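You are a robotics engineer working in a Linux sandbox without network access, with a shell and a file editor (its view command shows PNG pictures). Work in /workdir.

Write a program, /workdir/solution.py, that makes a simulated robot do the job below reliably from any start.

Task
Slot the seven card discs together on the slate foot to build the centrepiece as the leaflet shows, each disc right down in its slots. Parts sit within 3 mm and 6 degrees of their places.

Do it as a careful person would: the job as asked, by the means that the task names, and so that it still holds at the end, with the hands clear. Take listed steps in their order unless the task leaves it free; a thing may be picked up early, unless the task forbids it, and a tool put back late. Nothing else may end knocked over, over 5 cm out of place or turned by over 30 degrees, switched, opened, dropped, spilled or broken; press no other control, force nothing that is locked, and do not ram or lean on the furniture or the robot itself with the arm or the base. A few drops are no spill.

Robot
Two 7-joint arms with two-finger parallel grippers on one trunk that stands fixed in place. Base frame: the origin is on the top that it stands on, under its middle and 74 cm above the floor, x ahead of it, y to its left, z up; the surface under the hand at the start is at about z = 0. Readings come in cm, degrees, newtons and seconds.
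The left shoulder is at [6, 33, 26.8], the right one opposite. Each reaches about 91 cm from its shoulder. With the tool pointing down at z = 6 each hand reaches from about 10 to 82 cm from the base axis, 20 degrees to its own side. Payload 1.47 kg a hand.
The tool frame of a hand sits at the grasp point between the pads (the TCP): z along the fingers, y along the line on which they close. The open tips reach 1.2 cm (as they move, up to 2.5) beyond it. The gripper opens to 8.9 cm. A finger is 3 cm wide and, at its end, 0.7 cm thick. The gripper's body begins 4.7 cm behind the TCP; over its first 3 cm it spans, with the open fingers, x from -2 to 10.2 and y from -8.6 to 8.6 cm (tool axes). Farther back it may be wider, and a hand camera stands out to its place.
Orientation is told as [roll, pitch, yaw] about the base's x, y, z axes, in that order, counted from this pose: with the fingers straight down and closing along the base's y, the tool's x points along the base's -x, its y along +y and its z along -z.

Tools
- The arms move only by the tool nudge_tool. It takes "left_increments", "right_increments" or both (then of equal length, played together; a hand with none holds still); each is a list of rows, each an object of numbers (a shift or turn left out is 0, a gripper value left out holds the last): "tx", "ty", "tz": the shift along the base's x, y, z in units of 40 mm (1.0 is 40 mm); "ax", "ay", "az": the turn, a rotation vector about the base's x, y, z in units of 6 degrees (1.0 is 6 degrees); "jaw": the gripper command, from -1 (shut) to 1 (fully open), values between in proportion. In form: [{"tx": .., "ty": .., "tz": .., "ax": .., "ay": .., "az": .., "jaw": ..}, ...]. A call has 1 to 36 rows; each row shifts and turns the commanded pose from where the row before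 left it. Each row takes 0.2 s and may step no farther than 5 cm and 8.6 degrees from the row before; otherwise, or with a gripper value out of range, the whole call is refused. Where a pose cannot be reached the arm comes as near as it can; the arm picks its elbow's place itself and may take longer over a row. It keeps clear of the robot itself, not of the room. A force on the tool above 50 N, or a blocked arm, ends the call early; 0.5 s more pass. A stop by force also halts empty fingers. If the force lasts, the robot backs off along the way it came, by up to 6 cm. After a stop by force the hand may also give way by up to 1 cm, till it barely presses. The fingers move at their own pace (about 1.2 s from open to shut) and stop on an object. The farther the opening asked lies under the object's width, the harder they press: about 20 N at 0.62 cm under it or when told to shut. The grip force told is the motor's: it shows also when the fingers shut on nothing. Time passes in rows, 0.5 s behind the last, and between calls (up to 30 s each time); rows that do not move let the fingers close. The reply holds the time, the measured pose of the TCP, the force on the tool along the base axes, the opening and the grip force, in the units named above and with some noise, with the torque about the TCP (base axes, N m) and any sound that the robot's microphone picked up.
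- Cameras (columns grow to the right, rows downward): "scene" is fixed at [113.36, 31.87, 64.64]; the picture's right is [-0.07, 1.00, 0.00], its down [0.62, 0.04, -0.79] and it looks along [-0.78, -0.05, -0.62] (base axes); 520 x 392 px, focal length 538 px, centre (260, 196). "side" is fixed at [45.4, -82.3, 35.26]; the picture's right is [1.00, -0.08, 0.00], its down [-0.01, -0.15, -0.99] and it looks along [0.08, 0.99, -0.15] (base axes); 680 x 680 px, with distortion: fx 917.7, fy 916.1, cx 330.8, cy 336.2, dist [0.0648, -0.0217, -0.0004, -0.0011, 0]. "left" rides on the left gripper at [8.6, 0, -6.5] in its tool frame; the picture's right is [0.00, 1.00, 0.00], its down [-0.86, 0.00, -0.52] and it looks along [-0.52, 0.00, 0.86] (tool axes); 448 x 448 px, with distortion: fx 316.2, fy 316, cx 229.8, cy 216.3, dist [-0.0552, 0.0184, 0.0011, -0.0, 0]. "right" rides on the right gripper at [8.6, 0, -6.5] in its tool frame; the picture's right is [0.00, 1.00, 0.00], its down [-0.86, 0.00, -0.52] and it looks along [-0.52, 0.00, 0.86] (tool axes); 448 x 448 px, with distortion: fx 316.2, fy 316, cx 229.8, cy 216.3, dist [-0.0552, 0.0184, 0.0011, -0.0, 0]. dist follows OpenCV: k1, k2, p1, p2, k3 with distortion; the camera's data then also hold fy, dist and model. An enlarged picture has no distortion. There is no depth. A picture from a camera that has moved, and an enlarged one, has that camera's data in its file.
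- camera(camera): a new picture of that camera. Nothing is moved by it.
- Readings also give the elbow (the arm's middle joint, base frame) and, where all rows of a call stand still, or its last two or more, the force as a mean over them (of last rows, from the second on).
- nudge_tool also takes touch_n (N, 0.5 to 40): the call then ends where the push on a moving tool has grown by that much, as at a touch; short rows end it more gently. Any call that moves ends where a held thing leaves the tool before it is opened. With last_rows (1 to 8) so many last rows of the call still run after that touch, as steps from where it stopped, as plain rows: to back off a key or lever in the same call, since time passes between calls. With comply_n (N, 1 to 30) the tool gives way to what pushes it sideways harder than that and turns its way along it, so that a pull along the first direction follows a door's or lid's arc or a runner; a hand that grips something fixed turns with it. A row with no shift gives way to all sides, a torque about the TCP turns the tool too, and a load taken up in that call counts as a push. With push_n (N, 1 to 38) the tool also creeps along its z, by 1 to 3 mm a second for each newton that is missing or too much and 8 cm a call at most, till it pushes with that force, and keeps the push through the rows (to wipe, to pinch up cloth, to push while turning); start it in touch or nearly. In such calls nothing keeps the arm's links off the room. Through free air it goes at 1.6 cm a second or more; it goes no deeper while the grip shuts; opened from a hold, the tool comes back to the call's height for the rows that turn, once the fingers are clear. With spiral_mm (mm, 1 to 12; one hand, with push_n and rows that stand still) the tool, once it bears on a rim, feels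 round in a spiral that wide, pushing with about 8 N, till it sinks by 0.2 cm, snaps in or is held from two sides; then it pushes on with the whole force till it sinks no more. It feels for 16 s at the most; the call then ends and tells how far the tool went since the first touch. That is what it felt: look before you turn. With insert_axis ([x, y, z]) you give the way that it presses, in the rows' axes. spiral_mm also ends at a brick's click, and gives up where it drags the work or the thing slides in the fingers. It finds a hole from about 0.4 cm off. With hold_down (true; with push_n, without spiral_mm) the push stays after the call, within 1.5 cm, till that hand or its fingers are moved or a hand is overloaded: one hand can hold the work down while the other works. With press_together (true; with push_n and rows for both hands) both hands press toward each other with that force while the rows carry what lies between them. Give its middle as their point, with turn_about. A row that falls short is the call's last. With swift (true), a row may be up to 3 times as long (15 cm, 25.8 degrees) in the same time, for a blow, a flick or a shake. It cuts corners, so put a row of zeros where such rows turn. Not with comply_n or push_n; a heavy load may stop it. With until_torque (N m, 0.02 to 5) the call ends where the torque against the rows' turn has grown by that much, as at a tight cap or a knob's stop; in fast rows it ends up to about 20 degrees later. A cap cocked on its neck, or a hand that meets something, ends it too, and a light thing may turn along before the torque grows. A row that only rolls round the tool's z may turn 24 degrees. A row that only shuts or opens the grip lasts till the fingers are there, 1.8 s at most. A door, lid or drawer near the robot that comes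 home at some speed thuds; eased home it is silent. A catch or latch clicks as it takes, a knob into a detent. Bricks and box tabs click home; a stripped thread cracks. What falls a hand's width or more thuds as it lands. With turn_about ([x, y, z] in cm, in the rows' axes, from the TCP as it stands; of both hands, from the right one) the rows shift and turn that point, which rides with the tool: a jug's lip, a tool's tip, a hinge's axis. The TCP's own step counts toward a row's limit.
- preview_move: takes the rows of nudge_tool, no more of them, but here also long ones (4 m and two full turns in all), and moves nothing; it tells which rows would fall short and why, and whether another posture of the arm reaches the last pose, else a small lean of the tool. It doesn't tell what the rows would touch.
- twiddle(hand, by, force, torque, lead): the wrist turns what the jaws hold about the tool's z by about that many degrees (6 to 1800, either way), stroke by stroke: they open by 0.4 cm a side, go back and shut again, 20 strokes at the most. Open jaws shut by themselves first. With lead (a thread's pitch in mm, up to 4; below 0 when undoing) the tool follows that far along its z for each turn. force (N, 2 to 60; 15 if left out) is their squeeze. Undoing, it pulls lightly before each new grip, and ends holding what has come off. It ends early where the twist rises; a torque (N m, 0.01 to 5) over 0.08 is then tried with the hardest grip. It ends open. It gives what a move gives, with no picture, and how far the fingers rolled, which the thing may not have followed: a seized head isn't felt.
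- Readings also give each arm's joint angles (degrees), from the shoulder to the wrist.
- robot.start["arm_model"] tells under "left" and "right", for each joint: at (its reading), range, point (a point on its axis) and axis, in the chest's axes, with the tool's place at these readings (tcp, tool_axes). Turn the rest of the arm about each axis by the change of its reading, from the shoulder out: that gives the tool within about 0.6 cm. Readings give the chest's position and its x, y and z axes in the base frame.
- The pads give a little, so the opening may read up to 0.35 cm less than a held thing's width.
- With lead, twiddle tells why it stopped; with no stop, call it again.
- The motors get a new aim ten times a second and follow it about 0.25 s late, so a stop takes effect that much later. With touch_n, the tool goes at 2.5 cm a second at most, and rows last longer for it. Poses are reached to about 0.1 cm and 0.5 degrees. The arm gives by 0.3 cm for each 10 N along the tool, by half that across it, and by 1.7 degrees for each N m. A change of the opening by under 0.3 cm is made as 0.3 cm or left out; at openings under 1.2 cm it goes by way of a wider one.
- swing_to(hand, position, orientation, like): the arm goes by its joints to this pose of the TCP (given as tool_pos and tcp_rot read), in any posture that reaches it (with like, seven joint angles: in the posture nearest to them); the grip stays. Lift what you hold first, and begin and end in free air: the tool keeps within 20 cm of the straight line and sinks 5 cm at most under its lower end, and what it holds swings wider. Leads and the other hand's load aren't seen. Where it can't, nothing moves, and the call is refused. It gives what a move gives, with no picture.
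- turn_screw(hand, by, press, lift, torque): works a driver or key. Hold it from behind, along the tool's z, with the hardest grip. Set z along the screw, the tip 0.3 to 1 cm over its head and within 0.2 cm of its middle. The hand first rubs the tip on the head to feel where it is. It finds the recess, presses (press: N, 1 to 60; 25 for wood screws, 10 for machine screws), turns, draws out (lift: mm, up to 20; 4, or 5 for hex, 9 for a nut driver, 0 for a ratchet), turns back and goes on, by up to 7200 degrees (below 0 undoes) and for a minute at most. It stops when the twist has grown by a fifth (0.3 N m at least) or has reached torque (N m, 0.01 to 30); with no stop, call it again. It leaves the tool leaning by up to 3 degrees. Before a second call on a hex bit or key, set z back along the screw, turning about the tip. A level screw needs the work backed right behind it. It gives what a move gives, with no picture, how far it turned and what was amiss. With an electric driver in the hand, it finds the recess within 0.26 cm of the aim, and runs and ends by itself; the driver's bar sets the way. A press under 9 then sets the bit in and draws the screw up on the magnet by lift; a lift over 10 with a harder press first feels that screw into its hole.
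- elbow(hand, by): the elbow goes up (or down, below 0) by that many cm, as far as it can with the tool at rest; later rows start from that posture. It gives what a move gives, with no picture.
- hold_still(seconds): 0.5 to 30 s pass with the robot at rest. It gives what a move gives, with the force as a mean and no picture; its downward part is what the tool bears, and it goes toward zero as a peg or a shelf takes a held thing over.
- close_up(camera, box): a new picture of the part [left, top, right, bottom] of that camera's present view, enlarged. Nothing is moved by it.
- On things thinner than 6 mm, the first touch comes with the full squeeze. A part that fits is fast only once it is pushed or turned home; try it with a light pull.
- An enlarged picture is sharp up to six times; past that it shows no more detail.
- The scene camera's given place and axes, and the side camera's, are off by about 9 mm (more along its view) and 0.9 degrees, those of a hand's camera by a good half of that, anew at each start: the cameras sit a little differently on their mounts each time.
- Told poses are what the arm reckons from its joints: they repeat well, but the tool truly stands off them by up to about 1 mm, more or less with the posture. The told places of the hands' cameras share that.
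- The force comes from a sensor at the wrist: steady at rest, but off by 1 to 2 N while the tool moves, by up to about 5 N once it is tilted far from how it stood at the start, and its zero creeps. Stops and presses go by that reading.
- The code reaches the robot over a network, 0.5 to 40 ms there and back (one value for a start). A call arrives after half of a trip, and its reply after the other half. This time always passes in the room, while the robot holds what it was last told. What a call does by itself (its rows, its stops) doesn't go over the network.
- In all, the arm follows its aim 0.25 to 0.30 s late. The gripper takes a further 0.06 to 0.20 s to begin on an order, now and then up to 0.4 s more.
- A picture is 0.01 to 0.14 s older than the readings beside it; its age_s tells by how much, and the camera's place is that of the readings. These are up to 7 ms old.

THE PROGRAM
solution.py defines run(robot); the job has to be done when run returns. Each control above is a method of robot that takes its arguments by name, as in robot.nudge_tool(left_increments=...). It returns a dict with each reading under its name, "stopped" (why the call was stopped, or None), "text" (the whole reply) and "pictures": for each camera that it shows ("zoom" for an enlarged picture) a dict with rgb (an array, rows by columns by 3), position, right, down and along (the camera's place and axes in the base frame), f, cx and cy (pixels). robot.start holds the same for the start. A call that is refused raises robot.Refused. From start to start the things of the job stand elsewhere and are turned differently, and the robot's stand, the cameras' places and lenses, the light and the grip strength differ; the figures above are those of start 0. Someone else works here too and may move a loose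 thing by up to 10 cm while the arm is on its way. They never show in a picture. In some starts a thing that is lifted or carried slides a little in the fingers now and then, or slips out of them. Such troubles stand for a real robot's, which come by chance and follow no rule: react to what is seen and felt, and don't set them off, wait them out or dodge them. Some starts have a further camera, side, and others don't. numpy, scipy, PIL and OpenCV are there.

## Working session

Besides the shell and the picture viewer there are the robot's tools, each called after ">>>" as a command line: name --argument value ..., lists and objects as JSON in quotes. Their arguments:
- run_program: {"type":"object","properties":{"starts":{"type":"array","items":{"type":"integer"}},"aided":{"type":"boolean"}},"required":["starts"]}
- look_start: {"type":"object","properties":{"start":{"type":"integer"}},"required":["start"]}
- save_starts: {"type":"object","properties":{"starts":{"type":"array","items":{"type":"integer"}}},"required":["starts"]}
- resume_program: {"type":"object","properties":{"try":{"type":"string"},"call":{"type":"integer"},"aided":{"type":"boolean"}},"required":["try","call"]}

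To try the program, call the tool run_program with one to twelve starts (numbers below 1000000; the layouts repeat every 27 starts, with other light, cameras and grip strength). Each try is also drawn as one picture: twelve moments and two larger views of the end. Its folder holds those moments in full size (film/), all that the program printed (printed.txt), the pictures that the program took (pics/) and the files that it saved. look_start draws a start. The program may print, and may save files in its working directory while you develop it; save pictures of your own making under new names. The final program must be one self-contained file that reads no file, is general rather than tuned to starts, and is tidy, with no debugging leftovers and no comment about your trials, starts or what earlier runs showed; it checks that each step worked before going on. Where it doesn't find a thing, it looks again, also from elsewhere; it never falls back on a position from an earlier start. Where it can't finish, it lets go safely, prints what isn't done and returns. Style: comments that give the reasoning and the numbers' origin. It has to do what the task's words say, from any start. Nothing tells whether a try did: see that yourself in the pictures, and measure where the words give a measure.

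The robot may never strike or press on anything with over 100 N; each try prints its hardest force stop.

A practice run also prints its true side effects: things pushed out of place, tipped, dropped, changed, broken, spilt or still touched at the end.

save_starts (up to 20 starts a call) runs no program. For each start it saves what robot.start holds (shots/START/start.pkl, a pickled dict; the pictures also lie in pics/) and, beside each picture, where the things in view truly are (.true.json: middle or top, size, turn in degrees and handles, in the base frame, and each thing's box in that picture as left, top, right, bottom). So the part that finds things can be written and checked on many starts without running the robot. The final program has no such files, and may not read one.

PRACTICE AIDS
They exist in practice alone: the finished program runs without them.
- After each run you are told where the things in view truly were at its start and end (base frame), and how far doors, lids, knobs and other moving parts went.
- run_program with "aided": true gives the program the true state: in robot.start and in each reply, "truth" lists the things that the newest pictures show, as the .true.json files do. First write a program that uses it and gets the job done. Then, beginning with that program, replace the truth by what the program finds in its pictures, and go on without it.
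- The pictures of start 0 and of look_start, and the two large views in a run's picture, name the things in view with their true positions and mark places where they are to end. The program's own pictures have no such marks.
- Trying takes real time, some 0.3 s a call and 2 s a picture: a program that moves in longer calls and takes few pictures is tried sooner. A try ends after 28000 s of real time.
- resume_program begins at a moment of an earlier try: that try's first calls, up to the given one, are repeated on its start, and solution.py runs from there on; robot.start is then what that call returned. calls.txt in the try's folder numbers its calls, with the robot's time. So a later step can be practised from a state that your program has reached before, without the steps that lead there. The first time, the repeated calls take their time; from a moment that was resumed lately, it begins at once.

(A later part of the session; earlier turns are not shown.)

```bash
cd /workdir; cat src/g_find.py src/h_measure.py
```

```text
# ---------------------------------------------------------------- finding things by their colours

# Each material's ln(red / green), ln(green / blue) and ln(green), less those of the teal table top
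# in the same picture, and their scatter; measured over many cameras and lights.
PAINTS = {"table": ((0.04, 0.00, 0.0), (0.05, 0.035, 0.4)),
          "wood": ((0.49, 0.29, 0.0), (0.08, 0.10, 0.25)),
          "slate": ((0.27, -0.03, -0.35), (0.04, 0.03, 0.22)),
          "brass": ((0.48, 0.75, -0.7), (0.08, 0.18, 0.5)),
          "paper": ((0.31, 0.06, 0.4), (0.05, 0.04, 0.3)),
          "pink": ((0.60, 0.09, -0.1), (0.05, 0.05, 0.3)),
          "grey": ((0.32, 0.06, 0.25), (0.05, 0.06, 0.3)),
          "green": ((0.05, 0.30, 0.1), (0.05, 0.06, 0.3)),
          "gold": ((0.45, 0.58, 0.2), (0.06, 0.08, 0.3))}
CARDS = ("pink", "grey", "green", "gold")


def tint(rgb):
    red, green, blue = np.moveaxis(np.log(np.asarray(rgb, np.float32) + 4), -1, 0)
    return np.stack([red - green, green - blue, green], axis=-1)


def unlikeness(tints, paint):
    middle, scatter = PAINTS[paint]
    return np.sum(((tints - middle) / scatter) ** 2, axis=-1)


def table_tint(view):
    """The tint of the table: that of the most teal fifth of the open pixels that are not nearly black."""
    tints = tint(cv2.GaussianBlur(view.rgb, (0, 0), 0.8))[view.open >= view.open.max()]
    tints = tints[tints[:, 2] >= min(3.5, np.median(tints[:, 2]))]
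    redness = tints[:, 0] - 0.6 * tints[:, 1]
    # The limits are the table's under the strongest colour casts, in case little of it shows.
    return np.clip(np.median(tints[redness <= np.percentile(redness, 20)], 0), (-0.45, -0.22, 4.0), (-0.17, 0.06, 5.2))


def balanced(view):
    return tint(cv2.GaussianBlur(view.rgb, (0, 0), 0.8)) - view.balance


def bare_table(view):
    """The mask of the pixels that surely show the table.

    The sky in the window is of its hue but brighter, and its mirror image in the pane is dimmer and patchy.
    """
    tints = balanced(view)
    bare = (unlikeness(tints, "table") < 6.8) & (np.abs(tints[..., 2]) < 0.45)
    patches = cv2.connectedComponents(cv2.erode(bare.astype(np.uint8) * view.open, np.ones((9, 9))))[1]
    return (patches > 0) & (np.bincount(patches.ravel())[patches] > 1000)


def table_spots(view):
    """Places where a picture shows the table, drawn 6% towards the camera to allow for its errors."""
    rays, eye = view.rays(np.argwhere(bare_table(view))[::7, ::-1]), view.camera[:3, 3]
    rays = rays[rays[:, 2] < -0.3]
    return (eye - 0.94 * rays * eye[2] / rays[:, 2:])[:, :2]


class Glance:
    """A whole picture, sorted by material."""

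    def __init__(self, view):
        self.view, tints = view, balanced(view)
        like = {paint: 1 / (1 + (unlikeness(tints, paint) / 9) ** 3) for paint in PAINTS}
        table, wood = like["table"], like["wood"]
        card = np.max([like[paint] for paint in CARDS], 0)
        dark = np.clip(3 * (cv2.blur(tints[..., 2], (61, 61)) - tints[..., 2]), 0, 1) * (1 - table)
        # The brown floor passes for wood or brass, but lies outside the table's outline.
        top = cv2.erode((table > 0.7).astype(np.uint8) * view.open, np.ones((5, 5)))
        if top.any():
            cv2.fillConvexPoly(top, cv2.convexHull(cv2.findNonZero(top)), 1)
        top = cv2.dilate(top, np.ones((9, 9)))
        # What each kind of spot gains or loses by what is seen there.  Bare table round a thing
        # proves little by itself, so it gains little.
        gains = {"table": 1.3 * table - 0.8,
                 "board": top * np.maximum(2 * wood, 0.9 * card) - table - 0.6,
                 "card": 1.2 * np.maximum(card, wood) - table - 0.5,
                 "slate": 2 * top * np.maximum(like["slate"], like["brass"] / 2) - table - 0.7,
                 "brass": 3 * top * cv2.dilate(like["brass"], np.ones((5, 5))) - table - 1,
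                 "paper": 1.5 * like["paper"] * (1 - dark) - 2 * table - 0.6,
                 "print": 3 * dark - 2 * table - 1}
        self.gains = {kind: (gain * view.open).astype(np.float32) for kind, gain in gains.items()}

    def score(self, spots, places):
        """How well a thing's spots fit this picture, for each of the places (x, y, yaw)."""
        view, total = self.view, np.zeros(len(places), np.float32)
        eye, axes = view.camera[:3, 3], view.camera[:3, :3].astype(np.float32)
        turns = turn(2, places[:, 2]).astype(np.float32)
        away = (np.c_[places[:, :2], 0 * places[:, 0]] - eye).astype(np.float32)
        away_own = np.einsum("nji,nj->ni", turns, away)
        origin, to_camera = away @ axes, np.einsum("ji,njk->nik", axes, turns)
        for kind, point, normal in spots:
            q = origin + to_camera @ point
            pixels = (view.centre + view.f * q[:, :2] / np.maximum(q[:, 2:], 1e-3)).clip(0, view.size - 1).astype(int)
            facing = -(away_own + point) @ normal / np.maximum(q[:, 2], 1e-3)
            total += self.gains[kind][pixels[:, 1], pixels[:, 0]] * np.clip(4 * facing - 0.3, 0, 1)
        # A near picture counts for more than a far one.
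        return total / len(spots) * np.minimum(view.f / np.linalg.norm(away, axis=1) / 6, 2)


def spots_of(thing):
    """Sample spots on and round a thing: (kind, point, the side from which it shows)."""
    up, spots = (0, 0, 1), []
    circle = turn(2, np.arange(15, 360, 30))[:, :, 0]
    if isinstance(thing, Leaflet):
        def panel(foot, x, s):
            slope = np.array([0, LEAFLET_RIDGE - foot, LEAFLET_TOP])
            return (x, foot, 0) + s * unit(slope), (0, np.sign(foot) * slope[2], abs(slope[1]))

        spots += [("paper", *panel(LEAFLET_FRONT, x, s)) for x in (-20, -7, 7, 20) for s in (1, 13.5, 28.5)]
        spots += [("paper", *panel(LEAFLET_FRONT, x, 6.3)) for x in (-9, 4.5, 19.5)]
        spots += [("paper", *panel(LEAFLET_BACK, x, s)) for x in (-20, 0, 20) for s in (4, 25)]
        # The dark round plan at the lower right, and the foot drawn at the upper left.
        spots += [("print", *panel(LEAFLET_FRONT, 12.5 + 3.5 * x, 6.3 + 3.5 * s)) for x, s, _ in circle[::2]]
        spots += [("print", *panel(LEAFLET_FRONT, x, 18)) for x in (-17, -13)]
        spots += [("table", (x, LEAFLET_FRONT - 2, 0), (0, -1, 0.6)) for x in range(-20, 21, 8)]
        spots += [("table", (x, y, 0), (x, 0, 12)) for x in (-23.5, 23.5) for y in (-8, -2, 6)]
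        spots += [("table", (x, LEAFLET_BACK + 2.5, 0), (0, 1, 0.3)) for x in (-16, 0, 16)]
    elif isinstance(thing, Rack):
        end = thing.length / 2
        spots += [("board", (x, y, RACK_TOP), up) for x in (-2.9, 0, 2.9) for y in np.linspace(0.7 - end, end - 0.7, 7)]
        spots += [("table", (x, y, 0), (x, 0, 2)) for x in (-5, 5) for y in np.linspace(1 - end, end - 1, 5)]
        spots += [("table", (x, side * (end + 1.8), 0), (0, side, 0.6)) for x in (-2.5, 0, 2.5) for side in (-1, 1)]
    else:
        spots += [("slate", (5.2 * x, 5.2 * y, FOOT_TOP), (x, y, 1 if thing.discs() else 4)) for x, y, _ in circle]
        spots += [("table", (7.6 * x, 7.6 * y, 0), (x, y, 1)) for x, y, _ in circle]
        if len(thing.discs()) < 3:
            spots += [("brass", (x, y, FOOT_TOP + 1.5), up) for x in (-2.7, 0, 2.7) for y in PAIR]
    for disc, x, side in itertools.product(thing.discs(), (-2.2, 2.2), (-1, 1)):
        spots.append(("card", carry(disc.place, (x, 0, 1.2)), side * disc.place[:3, 1]))
    return [(kind, np.float32(point), np.float32(unit(np.array(side, float)))) for kind, point, side in spots]


def doubt(places, refuted):
    """How often a close look near each place has been in vain."""
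    return sum(np.linalg.norm(places[:, :2] - T[:2, 3], axis=1) < 4 for T in refuted)


def likeliest(thing, glances, places, count=1, middle=None, refuted=()):
    """The best (score, pose) of a thing among the places (x, y, yaw), each polished, none close to another.

    Of places that no picture shows, those nearest to `middle` come first.
    """
    spots = spots_of(thing)

    def scores(some):
        total, doubts = sum(glance.score(spots, some) for glance in glances), doubt(some, refuted)
        total = np.minimum(total, total * 0.4 ** doubts) - doubts / 4
        return total if middle is None else total - np.hypot(*(some[:, :2] - middle).T) / 2000

    found, rough = [], scores(places)
    while len(found) < count and len(places):
        starts = places[np.argsort(-rough)[:5]]
        for step in (1.0, 0.5):
            starts = (starts[:, None] + np.array(list(itertools.product((-1, 0, 1), repeat=3))) * (step, step, 5 * step)).reshape(-1, 3)
            fine = scores(starts)
            starts = starts[np.argsort(-fine)[:5]]
        found.append((fine.max(), pose(*starts[0, :2], 0, starts[0, 2])))
        far = np.hypot(*(places[:, :2] - starts[0, :2]).T) > 8
        places, rough = places[far], rough[far]
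    return sorted(found, key=lambda entry: -entry[0])


def places_in(low, high, step, yaws):
    return np.stack(np.meshgrid(np.arange(low[0], high[0], step), np.arange(low[1], high[1], step), yaws), -1).reshape(-1, 3)


class Trace:
    """Where a picture shows a card's colour that the known things do not account for: 1 if so, -1 if not."""

    def __init__(self, view, colour, things, table):
        self.view, tints = view, balanced(view)
        unlike = {paint: unlikeness(tints, paint) for paint in PAINTS}
        # The floor beside the table is as brown as the racks, and the leaflet has discs printed on it.
        unlike["paper"] = unlike[colour]
        rival, covered = np.minimum(np.minimum(unlike["table"], unlike["wood"]), 36), np.zeros(view.open.shape, bool)
        for T, half, paint in (solid for thing in things for solid in thing.painted_solids()):
            mask = view.shadow(corners(grown([(T, half)], 0.2))) > 0
            rival, covered = np.where(mask, np.minimum(rival, unlike[paint]), rival), covered | mask
        gain = np.tanh((rival - unlike[colour]) / 6)
        # Walls pass for grey card and the floor for gold, so what shows beyond the table counts for nothing.
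        rays, eye = view.rays(np.argwhere(np.ones(gain.shape))[:, ::-1]), view.camera[:3, 3]
        beyond = outside(eye - rays * eye[2] / np.minimum(rays[:, 2:], -0.01), ConvexHull(table)).reshape(gain.shape) > 1
        # Where a known thing shows, the disc may still lie behind it.
        self.gain = np.where(covered, np.maximum(gain, -0.1), gain) * view.open * ~beyond

    def guesses(self, count):
        """Middles and normals of discs that would cover some of the coloured pixels: flat ones, and others."""
        weights = np.maximum(cv2.blur(self.gain, (7, 7)), 1e-2).ravel() ** 3
        rows, columns = np.unravel_index(RANDOM.choice(weights.size, count, p=weights / weights.sum()), self.gain.shape)
        rays = self.view.rays(np.c_[columns, rows])
        flat, eye = RANDOM.random(count) < 0.3, self.view.camera[:3, 3]
        heights = np.where(flat, THICK / 2, RANDOM.exponential(5, count))
        middles = eye + rays * ((heights - eye[2]) / np.minimum(rays[:, 2], -0.1))[:, None]
        return np.c_[middles, np.where(flat[:, None], (0, 0, 1), unit(RANDOM.normal(size=(count, 3))))]

    def mean(self, points):
        columns, rows = np.moveaxis(np.clip(self.view.project(points) + 0.5, 0, self.view.size - 1).astype(int), -1, 0)
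        return self.gain[rows, columns].mean(1)

    def score(self, faces, middles, normals):
        """The gain over each disc's face, by the area that it takes up against a disc that lies flat below."""
        eye = self.view.camera[:3, 3]
        facing = np.abs(np.sum(unit(eye - middles) * normals, 1)) + THICK / RADIUS
        # A patch that goes on all round the disc is too large to be it.
        halo = self.mean(middles[:, None] + ring(RADIUS + 1, 12)[:, ::2] @ self.view.camera[:3, :2].T)
        return (self.mean(faces) - np.maximum(halo, 0)) * facing * (eye[2] / np.maximum(eye[2] - middles[:, 2], 8)) ** 2


def likeliest_disc(traces, solids, near, refuted):
    """The (score, pose but for its spin) of the disc that best explains the traces, by breeding guesses."""
    face = np.vstack([ring(radius, count) for radius, count in ((1.3, 5), (2.4, 10), (3.2, 15))])

    def axes(normals):
        level = unit(np.cross(normals, (1e-3, 2e-3, 1)))
        return np.stack([level, normals, np.cross(level, normals)], axis=-1)

    def scores(guesses):
        middles, normals = guesses[:, :3], unit(guesses[:, 3:])
        offsets = np.einsum("nij,pj->npi", axes(normals), face)
        seen = sum(trace.score(middles[:, None] + offsets, middles, normals) for trace in traces)
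        # It seldom rolls far from where it was lost.  And it has to rest on something, without being sunk into it.
        seen = np.minimum(seen, seen / (1 + np.hypot(*(middles - near)[:, :2].T) / 15))
        body = middles[:, None] + offsets * RADIUS / 3.2
        gap = np.minimum(body[..., 2], distance(body, solids)).min(1)
        return seen * 0.5 ** doubt(middles, refuted) - 0.1 * len(traces) * np.maximum(np.abs(gap) - 0.4, 0)

    guesses = np.vstack([trace.guesses(2400 // len(traces)) for trace in traces])
    for size in np.geomspace(1.2, 0.1, 10):
        best = guesses[np.argsort(-scores(guesses))[:40]]
        steps = RANDOM.normal(size=(20, 40, 6)) * size * (1, 1, 0.6, 0.2, 0.2, 0.2)
        guesses = np.vstack([best, *(best + steps)])
    fine = scores(guesses)
    best, T = guesses[np.argmax(fine)], np.eye(4)
    T[:3] = np.c_[axes(unit(best[3:])), best[:3]]
    return fine.max(), T


# ---------------------------------------------------------------- measuring things

def viewpoint(target, yaw, height, back=0.0, aside=0.0, slant=0.0):
    """A tool pose over a target, drawn back to its camera's side and slanted that way about the target."""
    return pose(*target, yaw, -slant) @ pose(-back, aside, height) @ DOWN


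def around(T, margin):
    """Points round the disc at T."""
    return corners(grown([(T, DISC_SOLID)], margin))


def facing(view, T):
    """From 1 or -1 for a camera square to one or the other face of the disc at T, to 0 for one that sees it edge-on."""
    return unit(carry(inv(T), view.camera[:3, 3]))[1]


def locate(thing, T, views, spread, others=()):
    """Fit a thing's place on the table (x, y, z, yaw) to pictures, from T on; returns it and the fit."""
    T = pose(z=-T[2, 3]) @ T
    others = [*others, *((part.plate, T @ part.place) for part in thing.screens)]
    fit = Fit(views, lambda x: thing.laid_out(T @ pose(*x)), spread, others).search().search(0.25).refine()
    debug("locate " + thing.name, fit, T @ pose(*fit.x))  #D
    return T @ pose(*fit.x), fit


def free_fit(plate, T, views, spread, others=(), reaches=(7, 5, 4, 3, 2, 2), search=False):
    """Fit one plate, free in all six ways; returns its pose and the fit."""
    fit = Fit(views, lambda x: [(plate, T @ twist(x))], spread, others)
    if search:
        fit.search().search(0.25)
    return T @ twist(fit.refine(reaches).x), fit


def loose_fit(plate, T, views, others=()):
    """Fit a disc whose pose is known roughly and whose spin not at all: first its rim, then its slots."""
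    T, _ = free_fit(BLANK, T, views, (0.7, 0.7, 0.7, 10, 0.01, 10), others, search=True)
    spins, fits = np.arange(0, 360, 4), []
    tallies = np.array([Fit(views, lambda x: [(plate, T @ pose(spin=spin + x[0]))], [2], others).refine([4]).tally() for spin in spins])
    for _ in range(4):
        spin = spins[np.argmax(tallies)]
        tallies[np.abs(wrap(spins - spin)) < 10] = tallies.min()
        fits.append(free_fit(plate, T @ pose(spin=spin), views, (0.2, 0.2, 0.2, 2, 2, 2), others))
    print("   spins", [(round(angles(inv(T) @ found)[1]), int(fit.tally())) for found, fit in fits])  #D
    return max(fits, key=lambda found: found[1].tally())


def misfits(view, T, others):
    """How badly the disc at T fits each kind of card, by its tint and by its slots; None if it hardly shows."""
    eye, side = view.camera[:3, 3], facing(view, T)
    # Spots on its upper part that miss the slots and the gold disc's heart.
    points = carry(T, [(x, np.sign(side) * THICK / 2, z) for x in np.linspace(-2.8, 2.8, 15) for z in np.linspace(-1, 2, 7)
                       if 1.7 < math.hypot(x, z) < 3.0 and (z < 1.5 or abs(x) < 1.5)])
    points = points[view.inside(view.project(points))]
    for plate, where in others + view.in_front:
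        points = points[~plate.hides(carry(inv(where), eye), carry(inv(where), points))]
    if len(points) < 8 or abs(side) < 0.15:
        return None
    columns, rows = np.rint(view.project(points)).astype(int).T
    seen = np.median(balanced(view)[rows, columns], 0)
    tallies = {colour: free_fit(DISC[colour], T, [view], (0.2, 0.1, 0.1, 0.5, 3, 1), others)[1].tally() for colour in CARDS}
    print("   card", seen, [round(float(unlikeness(seen, c))) for c in CARDS], [int(tallies[c]) for c in CARDS])  #D
    return {colour: unlikeness(seen, colour) - tallies[colour] / 2 for colour in CARDS}


def in_fingers(view, hold, tool):
    """The hold as the hand's own picture shows it, or as it was if the disc cannot be made out.

    A disc that is held by its faces shows edge-on, which only tells where its plane is.
    """
    plate, T = hold.disc.plate, tool @ hold.place
    if hold.by_rim:
        found, fit = free_fit(plate, T, [view], (0.1, 0.1, 0.1, 2, 2, 2))
        if fit.support() < 0.8 or fit.slot_support() < 0.55:
            found, fit = loose_fit(plate, T, [view])
            found = min((found @ same for same in symmetries(hold.disc.colour)), key=lambda alike: apart(alike, T))
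        # Its middle can only be midway between the pads, which are 3 wide.
        if fit.slot_support() < 0.55 or np.any(np.abs(inv(tool) @ found)[:2, 3] > (1.5, 0.3)):
            return hold
    else:
        fit = Fit([view], lambda x: [(plate, T @ pose(y=x[0]))], [0.15]).search().refine()
        found = T @ pose(y=fit.x[0])
    debug("in fingers", fit, inv(tool) @ found)  #D
    return Hold(hold.hand, hold.disc, inv(tool) @ found) if fit.support() > 0.55 else hold


def in_plane(view, hold, tool, others):
    """The hold as a picture of the disc's face shows it, or None; and whether its slots showed how it is spun.

    Its weight may have slid it down by as much as the fingers overlap it, and turned it a little.
    """
    T, others, found = tool @ hold.place, others + fingers(tool, THICK), []
    for sunk in np.arange(0, 2.6, 0.8):
        start = pose(*sunk * (T[2, 1] * T[:3, 1] - (0, 0, 1))) @ T
        fit = Fit([view], lambda x, start=start: [(BLANK, start @ pose(x[0], 0, x[1]))], (0.9, 0.9), others).search().refine()
        found.append((fit.support(), fit.parts(fit.x)[0][1], fit))
    share, T, fit = max(found, key=lambda entry: entry[0])
    debug("in plane", fit, inv(tool) @ T, np.round([f[0] for f in found], 2))  #D
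    if share < 0.55:
        return None, False
    found = []
    for spin in range(-20, 21, 4):
        fit = Fit([view], lambda x, spin=spin: [(hold.disc.plate, T @ pose(x[0], 0, x[1], spin=spin + x[2]))], (0.05, 0.05, 2), others)
        found.append((fit.refine((4, 3, 2, 2)).slot_support(), fit.parts(fit.x)[0][1], fit))
    share, spun, fit = max(found, key=lambda entry: entry[0])
    debug("in plane slots", fit, inv(tool) @ spun, np.round([f[0] for f in found], 2))  #D
    return Hold(hold.hand, hold.disc, inv(tool) @ (spun if share > 0.55 else T)), share > 0.55
```

```bash
cd /workdir; cat src/i_holds.py; sed -n 1,250p src/j_job.py
```

```text
# ---------------------------------------------------------------- ways to hold a disc

REACH = 2.7             # from the TCP to a held disc's middle: the tips, 2.4 on, then stay above the discs below
DEPTH = 0.8             # how far the tips go past a disc's plane to take it by its rim, unless they touch first
STANDOFF = 4.5          # this far back the tips are still 1.2 off the rim
HANDOVER = 50           # what passing a disc to the other hand costs, against awkward postures
SPINS = [pose(spin=spin) @ pose(yaw=flip) for spin in range(0, 360, 15) for flip in (0, 180)]
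# Shallower holds leave room for things nearby, or for the other hand.
BY_FACES = [(0, pose(z=REACH)), (6, pose(z=REACH + 0.8)), (12, pose(z=REACH + 1.6))]
# Leaning by about 40 degrees, a disc that is held by its rim shows only its edge to the hand's camera.
BY_RIM = [(10 + abs(lean) / 3 + 20 * (lean > 20) + 10 * (DEPTH - depth),
           pose(z=tip_reach(2 * RADIUS) - depth, spin=lean) @ pose(lean=90))
          for depth, lean in itertools.product((DEPTH, 0.45), range(-45, 46, 15))]
SHIFTS = (3, 6, 10)     # the longest gets a disc from the middle of a rack's board right off it
OVERLAP = 1.4           # a disc is leant this far over an edge: the fingers, 1.5 each side of its middle, then miss the edge


def with_disc(hold):
    """Spheres that cover a hand and the rim of the disc that it holds."""
    return np.vstack([hand_balls(hold.width), np.insert(carry(hold.place, ring(RADIUS - 0.1, 66)), 3, 0.17, axis=1)])


def tilt(tool):
    """How far the fingers are from pointing straight down."""
    return math.degrees(math.acos(np.clip(-tool[2, 2], -1, 1)))


def levelled(T):
    """A disc's pose, laid exactly flat if the pictures cannot tell it from that."""
    axis = np.cross(T[:3, 1], (0, 0, np.sign(T[2, 1])))
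    if T[2, 1] ** 2 < 0.5 or np.linalg.norm(axis) > math.sin(math.radians(4)):
        return T
    return pose(*T[:3, 3]) @ twist(np.r_[0, 0, 0, np.degrees(axis)]) @ pose(*-T[:3, 3]) @ T


def grips(T, solids):
    """The (penalty, place) of all holds on the disc at T that come from above and close on nothing else."""
    # The spins count from the disc's level diameter, often the only one whose two ends are both free.
    level = pose(spin=-math.degrees(math.atan2(T[2, 0], T[2, 2])))
    for kind, shut in ((BY_FACES, hand_balls(THICK)), (BY_RIM, hand_balls(2 * RADIUS))):
        for (penalty, place), spin in itertools.product(kind, SPINS):
            tool = T @ inv(place @ spin @ level)
            if tilt(tool) < 62 and room([tool], shut, solids) > 0.05:
                yield penalty + tilt(tool) / 3, place @ spin @ level


def proppings(T, ledges):
    """Ways to lean the disc that lies flat at T on a ledge: (penalty, the tool's poses from the pinch on)."""
    reach = tip_reach(2 * RADIUS)
    for ledge, flip in itertools.product(ledges, (0, 180)):
        slope = math.degrees(math.asin(ledge[2, 3] / (2 * RADIUS - OVERLAP)))
        end = pose(z=0.3) @ ledge @ pose(spin=slope) @ pose(RADIUS - OVERLAP, 0, reach, flip) @ DOWN
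        before = pose(*(OVERLAP + 0.5) * ledge[:3, 0]) @ end
        # The way is just above the table, or else over the discs in the racks.
        for turned, rise in itertools.product((0, -30, 30, -60, 60, -90, 90), (0, RACK_DISC_Z + RADIUS + 1)):
            start = viewpoint((*T[:2, 3], 0), angles(ledge)[0] + flip + turned, reach + 0.3)
            path = [start, pose(z=rise) @ start, pose(z=rise) @ before, before, end] if rise else [start, before, end]
            yield math.dist(start[:3, 3], before[:3, 3]) + abs(turned) / 5 + 5 * rise, path


def shiftings(T, solids, cramp):
    """Some ways to shift the disc at T with shut fingertips: (penalty, whether they press, the tool at first, its way).

    They either press on its face and drag it, or else come down beside it and shove its rim.
    """
    normal, tips = T[:3, 1] * np.sign(T[2, 1]), np.array([ball for ball in hand_balls(0) if ball[3] < 0.5])
    outline = np.insert(ring(RADIUS - 0.2, 36), 3, 0.0, axis=1)
    for bearing, length in itertools.product(range(0, 360, 15), SHIFTS):
        (ahead, aside), steps = pose(yaw=bearing)[:3, :2].T, np.arange(0.5, length, 0.5)
        squeeze = max(-room([pose(*step * ahead[:2], 0.3) @ T for step in steps], outline, solids), 0)
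        cramps = np.array([cramp(T[:2, 3] + step * ahead[:2]) for step in steps])
        # It must not be worse off than now.  What stands in its way may be pushed along, so such a way has to be short.
        if cramps[-1] > max(cramps[0], 25) or (squeeze > 0.1 and length > SHIFTS[0]):
            continue
        for _ in range(400):
            lean, presses = max(RANDOM.uniform(-15, 70), 0), bool(normal[2] > 0.6 and RANDOM.random() < 0.5)
            tool = twist([0, 0, 0, *lean * unit(RANDOM.normal(size=2)), 0]) @ viewpoint((0, 0, 0), RANDOM.uniform(0, 360), 0)
            down = normal if presses else np.array([0.0, 0.0, 1.0])
            ends = carry(tool, tips[:, :3]) - tips[:, 3:] * down
            tip = ends[ends @ down < np.min(ends @ down) + 0.1].mean(0)
            spot = T[:3, :3] @ RANDOM.choice(ring(RADIUS - presses, 24))
            # Off its middle line the disc turns aside; and pressing fingers slip over it by a third of the way or more.
            gone = (min(0.7 * length, RADIUS - spot @ ahead) if presses else length) * (1 - abs(spot @ aside) / RADIUS)
            penalty = np.interp(gone, steps, cramps) + 4 * (SHIFTS[-1] - gone) + 200 * squeeze + lean / 3
            if presses:
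                yield penalty, True, pose(*T[:3, 3] + spot - tip + (0, 0, 1)) @ tool, length * ahead
            elif spot @ ahead < 0.5:
                yield penalty, False, pose(*T[:3, 3] + spot - tip - 2.5 * ahead - (0, 0, 0.6)) @ tool, (length + 1) * ahead


class Routes:
    """What it takes to get a disc from a hold into a free seat, directly or by way of the other hand."""

    def __init__(self, body, tower):
        self.body, self.tower = body, tower
        self.planners = {hand: body.planner(hand, alone=True) for hand in HANDS}
        self.seatings, self.offerings, self.costs = {}, {}, {}

    def seating(self, hold):
        """The best (cost, stroke, seat, turn of the disc into itself) that needs no other hand."""
        found = [(np.inf, None, None, None)]
        for seat, same in itertools.product(self.tower.free_seats(), symmetries(hold.disc.colour)):
            work = self.tower.T @ seat @ inv(hold.place @ same)
            # Leaning by more, the fingers would come down on the discs below.
            if tilt(work) < 36 and not hold.by_rim:
                stroke = self.planners[hold.hand].stroke(work, GAP, self.body.hindrances())
                found.append((stroke.cost + tilt(work) / 3, stroke, seat, same))
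        return min(found, key=lambda entry: entry[0])

    def direct(self, hand, disc, spin):
        """The cost of seating from a hold by the faces, reckoned once for each 15 degrees of spin."""
        key = hand, round(spin / 15) * 15 % 360
        if key not in self.seatings:
            self.seatings[key] = self.seating(Hold(hand, disc, pose(z=REACH, spin=key[1])))[0]
        return self.seatings[key]

    def offers(self, hold):
        """The (penalty, hold) with which the other hand can take the disc over, the two hands keeping apart."""
        middle, normal = hold.place[:3, 3], hold.place[:3, 1] * (1 if hold.place[1:3, 1].sum() > 0 else -1)
        key = *np.rint(middle * 5), *np.rint(normal * 20)
        if key not in self.offerings:
            plane = pose(*middle)
            plane[:3, :3] = Rotation.align_vectors([normal], [(0, 1, 0)])[0].as_matrix()
            giver, taker = hand_balls(hold.opening), hand_balls(GAP)
            # The robot wants 2 between its palms; the fingers need only miss each other.
            margins = np.where(np.add.outer(giver[:, 3], taker[:, 3]) > 2.5, 2.0, 0.2) + np.add.outer(giver[:, 3], taker[:, 3])
            self.offerings[key] = []
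            for spin in SPINS:
                for penalty, place in BY_FACES:
                    tool = plane @ inv(place @ spin)
                    if np.all(cdist(giver[:, :3], carry(tool, taker[:, :3])) > margins):
                        self.offerings[key].append((penalty, inv(tool)))
                        break
        return [(penalty, Hold(other(hold.hand), hold.disc, to_taker @ hold.place)) for penalty, to_taker in self.offerings[key]]

    def cost(self, hold, handovers=2):
        key = hold.hand, handovers, *np.rint(hold.place[:3, 1:] * (10, 10, 2)).ravel()
        if key not in self.costs:
            cost = np.inf if hold.by_rim else self.direct(hold.hand, hold.disc, hold.spin())
            self.costs[key] = min(cost, self.indirect(hold, handovers)) if handovers and cost > HANDOVER else cost
        return self.costs[key]

    def indirect(self, hold, handovers=2):
        """The cost of the best route that begins with a handover."""
        return HANDOVER + min((more + self.cost(then, handovers - 1) for more, then in self.offers(hold)), default=np.inf)

    def passes_on(self, hold):
        return self.cost(hold) < self.cost(hold, 0)

    def meeting(self, load):
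        """Where a disc can best change hands: the taker's hold, and each arm's postures there and drawn back."""
        offers = [(penalty + self.cost(hold, 1), hold) for penalty, hold in self.offers(load)]
        least = min((value for value, _ in offers), default=np.inf)
        if least == np.inf:
            raise NoWay("neither hand can seat the disc")
        offers = [offer for offer in offers if offer[0] < least + 20]
        hands, arms = (load.hand, other(load.hand)), self.body.arms
        # Between the things and the columns there is surely table to fall on.
        anchors = [thing.T[:2, 3] for thing in self.body.known() if isinstance(thing, (Tower, Rack))]
        anchors += [arm.shoulder[:2] for arm in arms.values()]
        across = unit(arms[hands[1]].shoulder - arms[hands[0]].shoulder)
        rough = []
        for R in Rotation.from_quat(RANDOM.normal(size=(5000, 4))).as_matrix():
            value, hold = offers[RANDOM.integers(len(offers))]
            T = pose(*RANDOM.dirichlet(np.full(len(anchors), 0.7)) @ anchors, RANDOM.uniform(16, 36))
            T[:3, :3] = R
            tools = [T @ inv(each.place) for each in (load, hold)]
            if max(map(tilt, tools)) < 95 and (tools[0] - tools[1])[:3, 2] @ across > 0.5 and abs(T[1, 3]) < 20:
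                value += T[2, 3] / 4
                for hand, tool in zip(hands, tools):
                    value += arms[hand].strain(arms[hand].postures(tool)).min(initial=np.inf) if value < np.inf else 0
                cramped = min(room([tool], np.array([*PALM_BALLS, LOAD_BALL]), self.planners[load.hand].solids) for tool in tools) < 3
                rough.append((value + 1000 * cramped, hold, tools))
        found = [(np.inf, None, None)]
        for value, hold, tools in sorted(rough, key=lambda entry: entry[0])[:60]:
            postures = []
            for hand, tool in zip(hands, tools):
                cost, there = self.planners[hand].posture(tool)
                more, back = self.planners[hand].posture(tool @ pose(z=-12), there) if cost < np.inf else (np.inf, None)
                value, postures = value + cost + more, postures + [(there, back)]
            if value < np.inf:
                a, b = (arms[hand] for hand in hands)
                gaps = cdist(a.centres(postures[0][0])[0], b.centres(postures[1][0])[0]) - np.add.outer(a.radii, b.radii)
                gap = gaps[np.minimum.outer(a.link, b.link) < 7].min()
                found.append((value + max(6 - gap, 0) ** 2 if gap > 2.5 else np.inf, hold, postures))
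        value, hold, postures = min(found, key=lambda entry: entry[0])
        print("   meeting", round(value, 1), len(offers), round(least, 1), len(rough), sum(f[0] < np.inf for f in found))  #D
        if value == np.inf:
            raise NoWay("the hands find no place to pass the disc on")
        return hold, postures


# ---------------------------------------------------------------- the job

HOVER = 3.0                     # a disc waits this far above its seat; its rim meets those below at 2.1 to 2.4
STANDS = 1.6                    # from here down it is half a centimetre into the slots below, and stands by itself
HOME = 0.5                      # and from here it is past the necks of its own slots, at 0.74, the last that can hold it up
MOUTHS = (0, 0, -2.7)           # midway between the mouths of a disc's lower slots
# Views for measuring a hand's camera: turn, height, shift aside.  Turning about the tool's axis
# shows where the camera is; shifting shows how it is turned.
ROUND = ((-80, 12, 0), (-40, 22, 8), (0, 11, 0), (40, 22, -8), (80, 12, 0))
LOOKOUT = 38.0                  # TCP height for overviews: above the leaflet with room to spare
STALLS = 4                      # after so many failures with one hold, the disc is set down and taken anew
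SETBACKS = 60                   # so many steps may fail before the job is given up


class Job:
    def __init__(self, robot):
        self.tower, self.racks, self.leaflet = Tower(), [Rack(4), Rack(3)], Leaflet()
        self.body = Body(robot, [self.tower, self.leaflet, *self.racks])
        self.lost = list(self.body.things)      # things to look for before any other move
        self.glances = []           # whole pictures taken since anything was last missed
        self.looks = {}             # for each disc in a rack, how badly it fits each kind of card
        self.trying = None          # (hand, pose) of the stroke that the present step has chosen
        self.stalls = 0             # steps that have failed with the present disc in the fingers

    # Finding the foot, the racks and the leaflet

    def free_places(self, thing, last):
        """Where a thing may stand: near where it last did, or else anywhere in the arms' reach."""
        step = 10 if thing is self.leaflet else 15
        if last is not None:
            # Things get moved by up to 10 cm; the rest is for the cameras' errors.
            places = places_in(last[:2, 3] - 18, last[:2, 3] + 18, 1.5, angles(last)[0] + np.arange(-60, 61, step))
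        elif thing is self.leaflet:
            places = places_in((-40, -80), (90, 80), 2.0, np.arange(0, 360, step))
        else:
            places = places_in((-30, -80), (86, 80), 1.5, np.arange(0, 180, step))
        return places[distance(np.insert(places[:, :2], 2, 1, axis=1), self.sure_solids()) > 2.5]

    def sure_solids(self):
        return [solid for thing in self.body.known() if thing not in self.lost for solid in thing.solids()]

    def free_hands(self):
        """The hands whose cameras no disc covers."""
        load = self.body.load
        return [hand for hand in HANDS if not (load and load.by_rim and load.hand == hand)]

    def overlook(self, thing, T, earlier):
        """Take a hand's camera to where it sees a place well, a rack's discs by their faces, but not as earlier views did."""
        choices = []
        for hand, more, back in itertools.product(self.free_hands(), range(0, 360, 30), (4, 12, 22)):
            penalty, height = abs(back - 12) / 2, LOOKOUT
            if thing is self.leaflet:
                penalty, height, back = abs(wrap(more - 90)) / 10, LOOKOUT + 7, back + 10
            elif thing in self.racks:
                penalty += (0, 2, 12, 30)[abs(int(wrap(more - 90, 180))) // 30]
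            tool = viewpoint((*T[:2, 3], 0), angles(T)[0] + more, height, back)
            eye = carry(tool, self.body.mounts[hand][:3, 3])
            penalty += sum(max(20 - math.dist(eye, view.camera[:3, 3]), 0) for view in earlier)
            choices.append((penalty + self.reluctance(hand), hand, tool))
        return self.body.visit(choices)

    def reluctance(self, hand):
        """A hand whose camera has been measured sees more truly than the other."""
        return 12 * (hand not in self.body.camera_errors)

    def confirm(self, thing, hand, T):
        """Whether the thing's edges are there, in an enlarged picture; if so it is placed by them."""
        view = self.body.look(hand, corners(grown(thing.solids(T), 2.5)), still=True)
        # The colours tell little of how the round foot is turned.
        fits = []
        for more in sorted(range(-160, 181, 20), key=abs) if thing is self.tower else (0,):
            fits.append(locate(thing, T @ pose(yaw=more), [view], (2, 2, 1, 12), self.body.strays()))
            if fits[-1][1].support() > 0.8:
                break
        found, fit = max(fits, key=lambda entry: entry[1].support())
        print("   parts", [round(fit.support(part=i), 2) for i in range(len(thing.parts))])  #D
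        # Each disc has to be there, or the long rack could pass for the short one.
        whole = thing is self.tower or all(fit.support(part=i) > 0.45 for i in range(1, len(thing.parts)))
        # Two small fins could fit other edges by chance; the many edges of a row or a pile of discs cannot.
        if not whole or fit.support() < (0.7 if thing is self.tower and not thing.discs() else 0.5):
            return False
        if distance(np.array([where[:3, 3] for where, _ in thing.solids(found)]), self.sure_solids()).min() < 1:
            return False
        thing.T = found
        for disc in thing.discs() if thing in self.racks else ():
            self.note_card(view, thing, disc)
        thing.T = pose(z=-found[2, 3]) @ found
        return True

    def find(self, thing):
        """Look where the pictures so far suggest; a look in vain counts against that place next time."""
        body, refuted, earlier = self.body, [], []
        for attempt in range(10):
            places = self.free_places(thing, thing.T if attempt < 3 else None)
            middle = np.mean([known.T[:2, 3] for known in body.known()] or [(30, 0)], 0)
            (score, T), (second, _) = likeliest(thing, self.glances, places, 2, middle, refuted)
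            print("find", thing.name, attempt, round(score, 2), round(second, 2), T[:2, 3], round(angles(T)[0]))  #D
            if thing is self.leaflet and score > 0.4 and second < 0.7 * score:
                thing.T = T
                return True
            try:
                hand = self.overlook(thing, T, earlier)
            except NoWay:
                refuted.append(T)
                continue
            earlier.append(body.look(hand))
            self.glances.append(Glance(earlier[-1]))
            if thing is not self.leaflet:
                near = places[np.hypot(*(places[:, :2] - T[:2, 3]).T) < 20]
                (score, seen), = likeliest(thing, self.glances[-1:], near, refuted=refuted)
                print("   seen", round(score, 2), seen[:2, 3], round(angles(seen)[0]))  #D
                if score > 0.15 and self.confirm(thing, hand, seen):
                    return True
                refuted += [T, seen] if math.dist(T[:2, 3], seen[:2, 3]) > 2 else [T]
        return False

    def survey(self):
        """Find the things that stand on the table, with the hands above all of them."""
        body = self.body
        standing = [thing for thing in self.lost if not isinstance(thing, Stray)]
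        for hand in HANDS:
            # Straight up first: a hand may be beside the leaflet.
            if body.tool(hand)[2, 3] < LOOKOUT - 1:
                body.lift(hand, LOOKOUT - body.tool(hand)[2, 3], touch_n=15)
            if body.opening(hand) > RIM_GAP:
                body.jaws(hand, GAP)
        body.floor, self.glances = LEAFLET_TOP, [Glance(body.look(camera, still=True)) for camera in ("scene", *self.free_hands())]
        for thing in standing:
            if not self.find(thing):
                if thing is not self.leaflet:
                    raise Trouble(f"the {thing.name} was not found")
                print("The leaflet was not seen anywhere near the work.")
            self.lost.remove(thing)
        body.floor = 0.0
        self.sort_cards()

    # Telling the discs apart

    def note_card(self, view, rack, disc):
        """Add what a picture shows of a disc's colour and slots."""
        seen = misfits(view, rack.T @ disc.place, rack.plates(disc))
        self.looks[disc] = self.looks.get(disc, []) + [seen] * bool(seen)

    def sort_cards(self):
        """Share out, as they fit best, the colours that the leaflet lists and that are still in the racks."""
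        racked, wanted = [disc for rack in self.racks for disc in rack.discs()], list(LEVELS)
        taken = [disc for thing in self.body.things if thing not in self.racks for disc in thing.discs()]
        for disc in taken + ([self.body.load.disc] if self.body.load else []):
            wanted.remove(disc.colour)
        costs = [[sum(seen[colour] for seen in self.looks[disc]) for colour in wanted] for disc in racked]
        for i, k in zip(*linear_sum_assignment(np.reshape(costs, (len(racked), len(wanted))))):
            racked[i].colour, racked[i].plate = wanted[k], DISC[wanted[k]]

    # Finding a disc that has got loose

    def regard(self, T, hands, margin, earlier=(), without=None, near=None):
        """An enlarged picture of the face of the disc at T, from another side than the earlier ones."""
        body, choices = self.body, []
        others = [(plate, inv(where)) for plate, where in body.plates(without) if math.dist(where[:2, 3], T[:2, 3]) < 30]
        outline, normal = carry(T, ring(RADIUS - 0.3, 12)), T[:3, 1]
        bearing = math.degrees(math.atan2(normal[1], normal[0]))
        # Over a disc that the other hand is at, there is only room farther off and aslant.
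        stances = list(itertools.product([5], (16, 28, 40), (0, 25, 45)) if body.exits else
                       itertools.product((0, 5, 10), (0, 7, 14), [0]))
        for hand in hands:
            arm = body.spheres(other(hand))[:-1 if body.exits else 0]
            for more, (back, up, slant) in itertools.product(range(0, 360, 30), stances):
                tool = viewpoint(T[:3, 3], bearing + more, max(14, 18 - T[2, 3]) + up, back, slant=slant)
                eye = carry(tool, body.mounts[hand][:3, 3])
                hiders = others + [(plate, inv(where)) for plate, where in fingers(tool, body.opening(hand))]
                hidden = np.any([plate.hides(carry(to, eye), carry(to, outline)) for plate, to in hiders], 0)
                hidden |= np.any(np.linalg.norm(np.linspace(outline, eye, 20)[..., None, :] - arm[:, :3], axis=3) < arm[:, 3], (0, 2))
                ray = unit(eye - T[:3, 3])
                alike = sum(max(ray @ unit(view.camera[:3, 3] - T[:3, 3]) - 0.8, 0) for view in earlier)
                penalty = up / 2 + 30 * hidden.mean() + 80 * max((0.7 if body.exits else 0.5) - abs(ray @ normal), 0) + 120 * alike
                choices.append((penalty + 2 * self.reluctance(hand), hand, tool))
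        hand = body.visit(choices, near)
        return hand, body.look(hand, corners([(pose(*T[:3, 3]), np.abs(around(T, margin) - T[:3, 3]).max(0))]))

    def seek(self, stray):
        """Look for a loose disc where it was lost, then farther and farther round that place."""
        body, (disc,) = self.body, stray.parts
        stray.T, traces, refuted = None, [], []
        things, solids = body.known(), body.solids() + body.bases
        spots = [(0, 0)] * 2 + [xy for radius in (18, 38) for xy in ring(radius, radius // 4)[:, ::2]]
        for spot in spots:
            if np.any(spot) and outside(stray.near[:2] + spot, ConvexHull(body.table)) > 5:
                continue
            try:
                hand = self.overlook(stray, pose(*stray.near[:2] + spot), [trace.view for trace in traces])
            except NoWay:
                continue
            traces.append(Trace(body.look(hand), disc.colour, things, body.table))
            score, T = likeliest_disc(traces, solids, stray.near, refuted)
            print("seek", spot, round(score, 2), T[:3, 3], T[:3, 1])  #D
            debug_trace(traces[-1], T)  #D
            hands, views, tried = HANDS, [], []
            # Two closer pictures from different sides fix its pose; more are taken if its edges do not fit yet.
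            while score > 0.06 and len(tried) < 4:
                tried.append(T)
                try:
                    hand, view = self.regard(T, hands, 3.0, views)
                except NoWay:
                    break
                hands, traces = [hand], traces + [Trace(view, disc.colour, things, body.table)]
                score, T = likeliest_disc(traces[-len(tried) - 1:], solids, stray.near, refuted)
                views = [view for view in views + [view] if view.inside(view.project(around(T, 0))).mean() > 0.6][-3:]
                print("   closer", round(score, 2), T[:3, 3], T[:3, 1])  #D
                debug_trace(traces[-1], T)  #D
                if len(views) > 1:
                    found, fit = loose_fit(disc.plate, T, views, body.plates())
                    debug("stray", fit, found, (found[:3, 1], round(fit.slot_support(), 2)))  #D
                    # Seen edge-on, a disc would fit any two straight lines.
                    faced = max(abs(facing(view, found)) for view in views) > 0.25
                    if faced and fit.support() > 0.62 and fit.least_support() > 0.45 and fit.slot_support() > 0.55:
                        stray.T, stray.near = found, found[:3, 3]
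                        return self.account_for(stray)
            refuted += tried
        raise Trouble(f"the {stray.name} was not found")

    def account_for(self, stray):
        """A disc that has come to rest in a seat where it belongs is left there."""
        (disc,), tower = stray.parts, self.tower
        self.lost.remove(stray)
        for seat in tower.free_seats() if disc.colour == LEVELS[len(tower.discs())] else ():
            if seated(disc, inv(tower.T @ seat) @ stray.T):
                self.body.things.remove(stray)
                return tower.put_on(disc, seat)

    # Measuring a hand's camera

    def calibrate(self, hand):
        """Measure how a hand's camera really sits, from views of the tower or, if that is out of reach, of a rack."""
        body = self.body
        if hand in body.camera_errors:
            return
        planner, views = body.planner(hand, alone=True), []

        def stance(thing, yaw, height, aside, back=0):
            return viewpoint((*thing.T[:2, 3], thing.top()), yaw, height, back, aside)

        def effort(thing, ahead):
            costs = [planner.posture(stance(thing, ahead + more, height, aside))[0] for more, height, aside in ROUND]
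            return np.minimum(costs, 100).sum() + (0 if thing is self.tower else 150 - 10 * len(thing.discs()))

        rounds = [(effort(self.tower, ahead), self.tower, ahead) for ahead in range(0, 360, 20)]
        if min(entry[0] for entry in rounds) > 110:
            rounds += [(effort(rack, ahead), rack, ahead) for rack in self.racks for ahead in range(0, 360, 20)]
```

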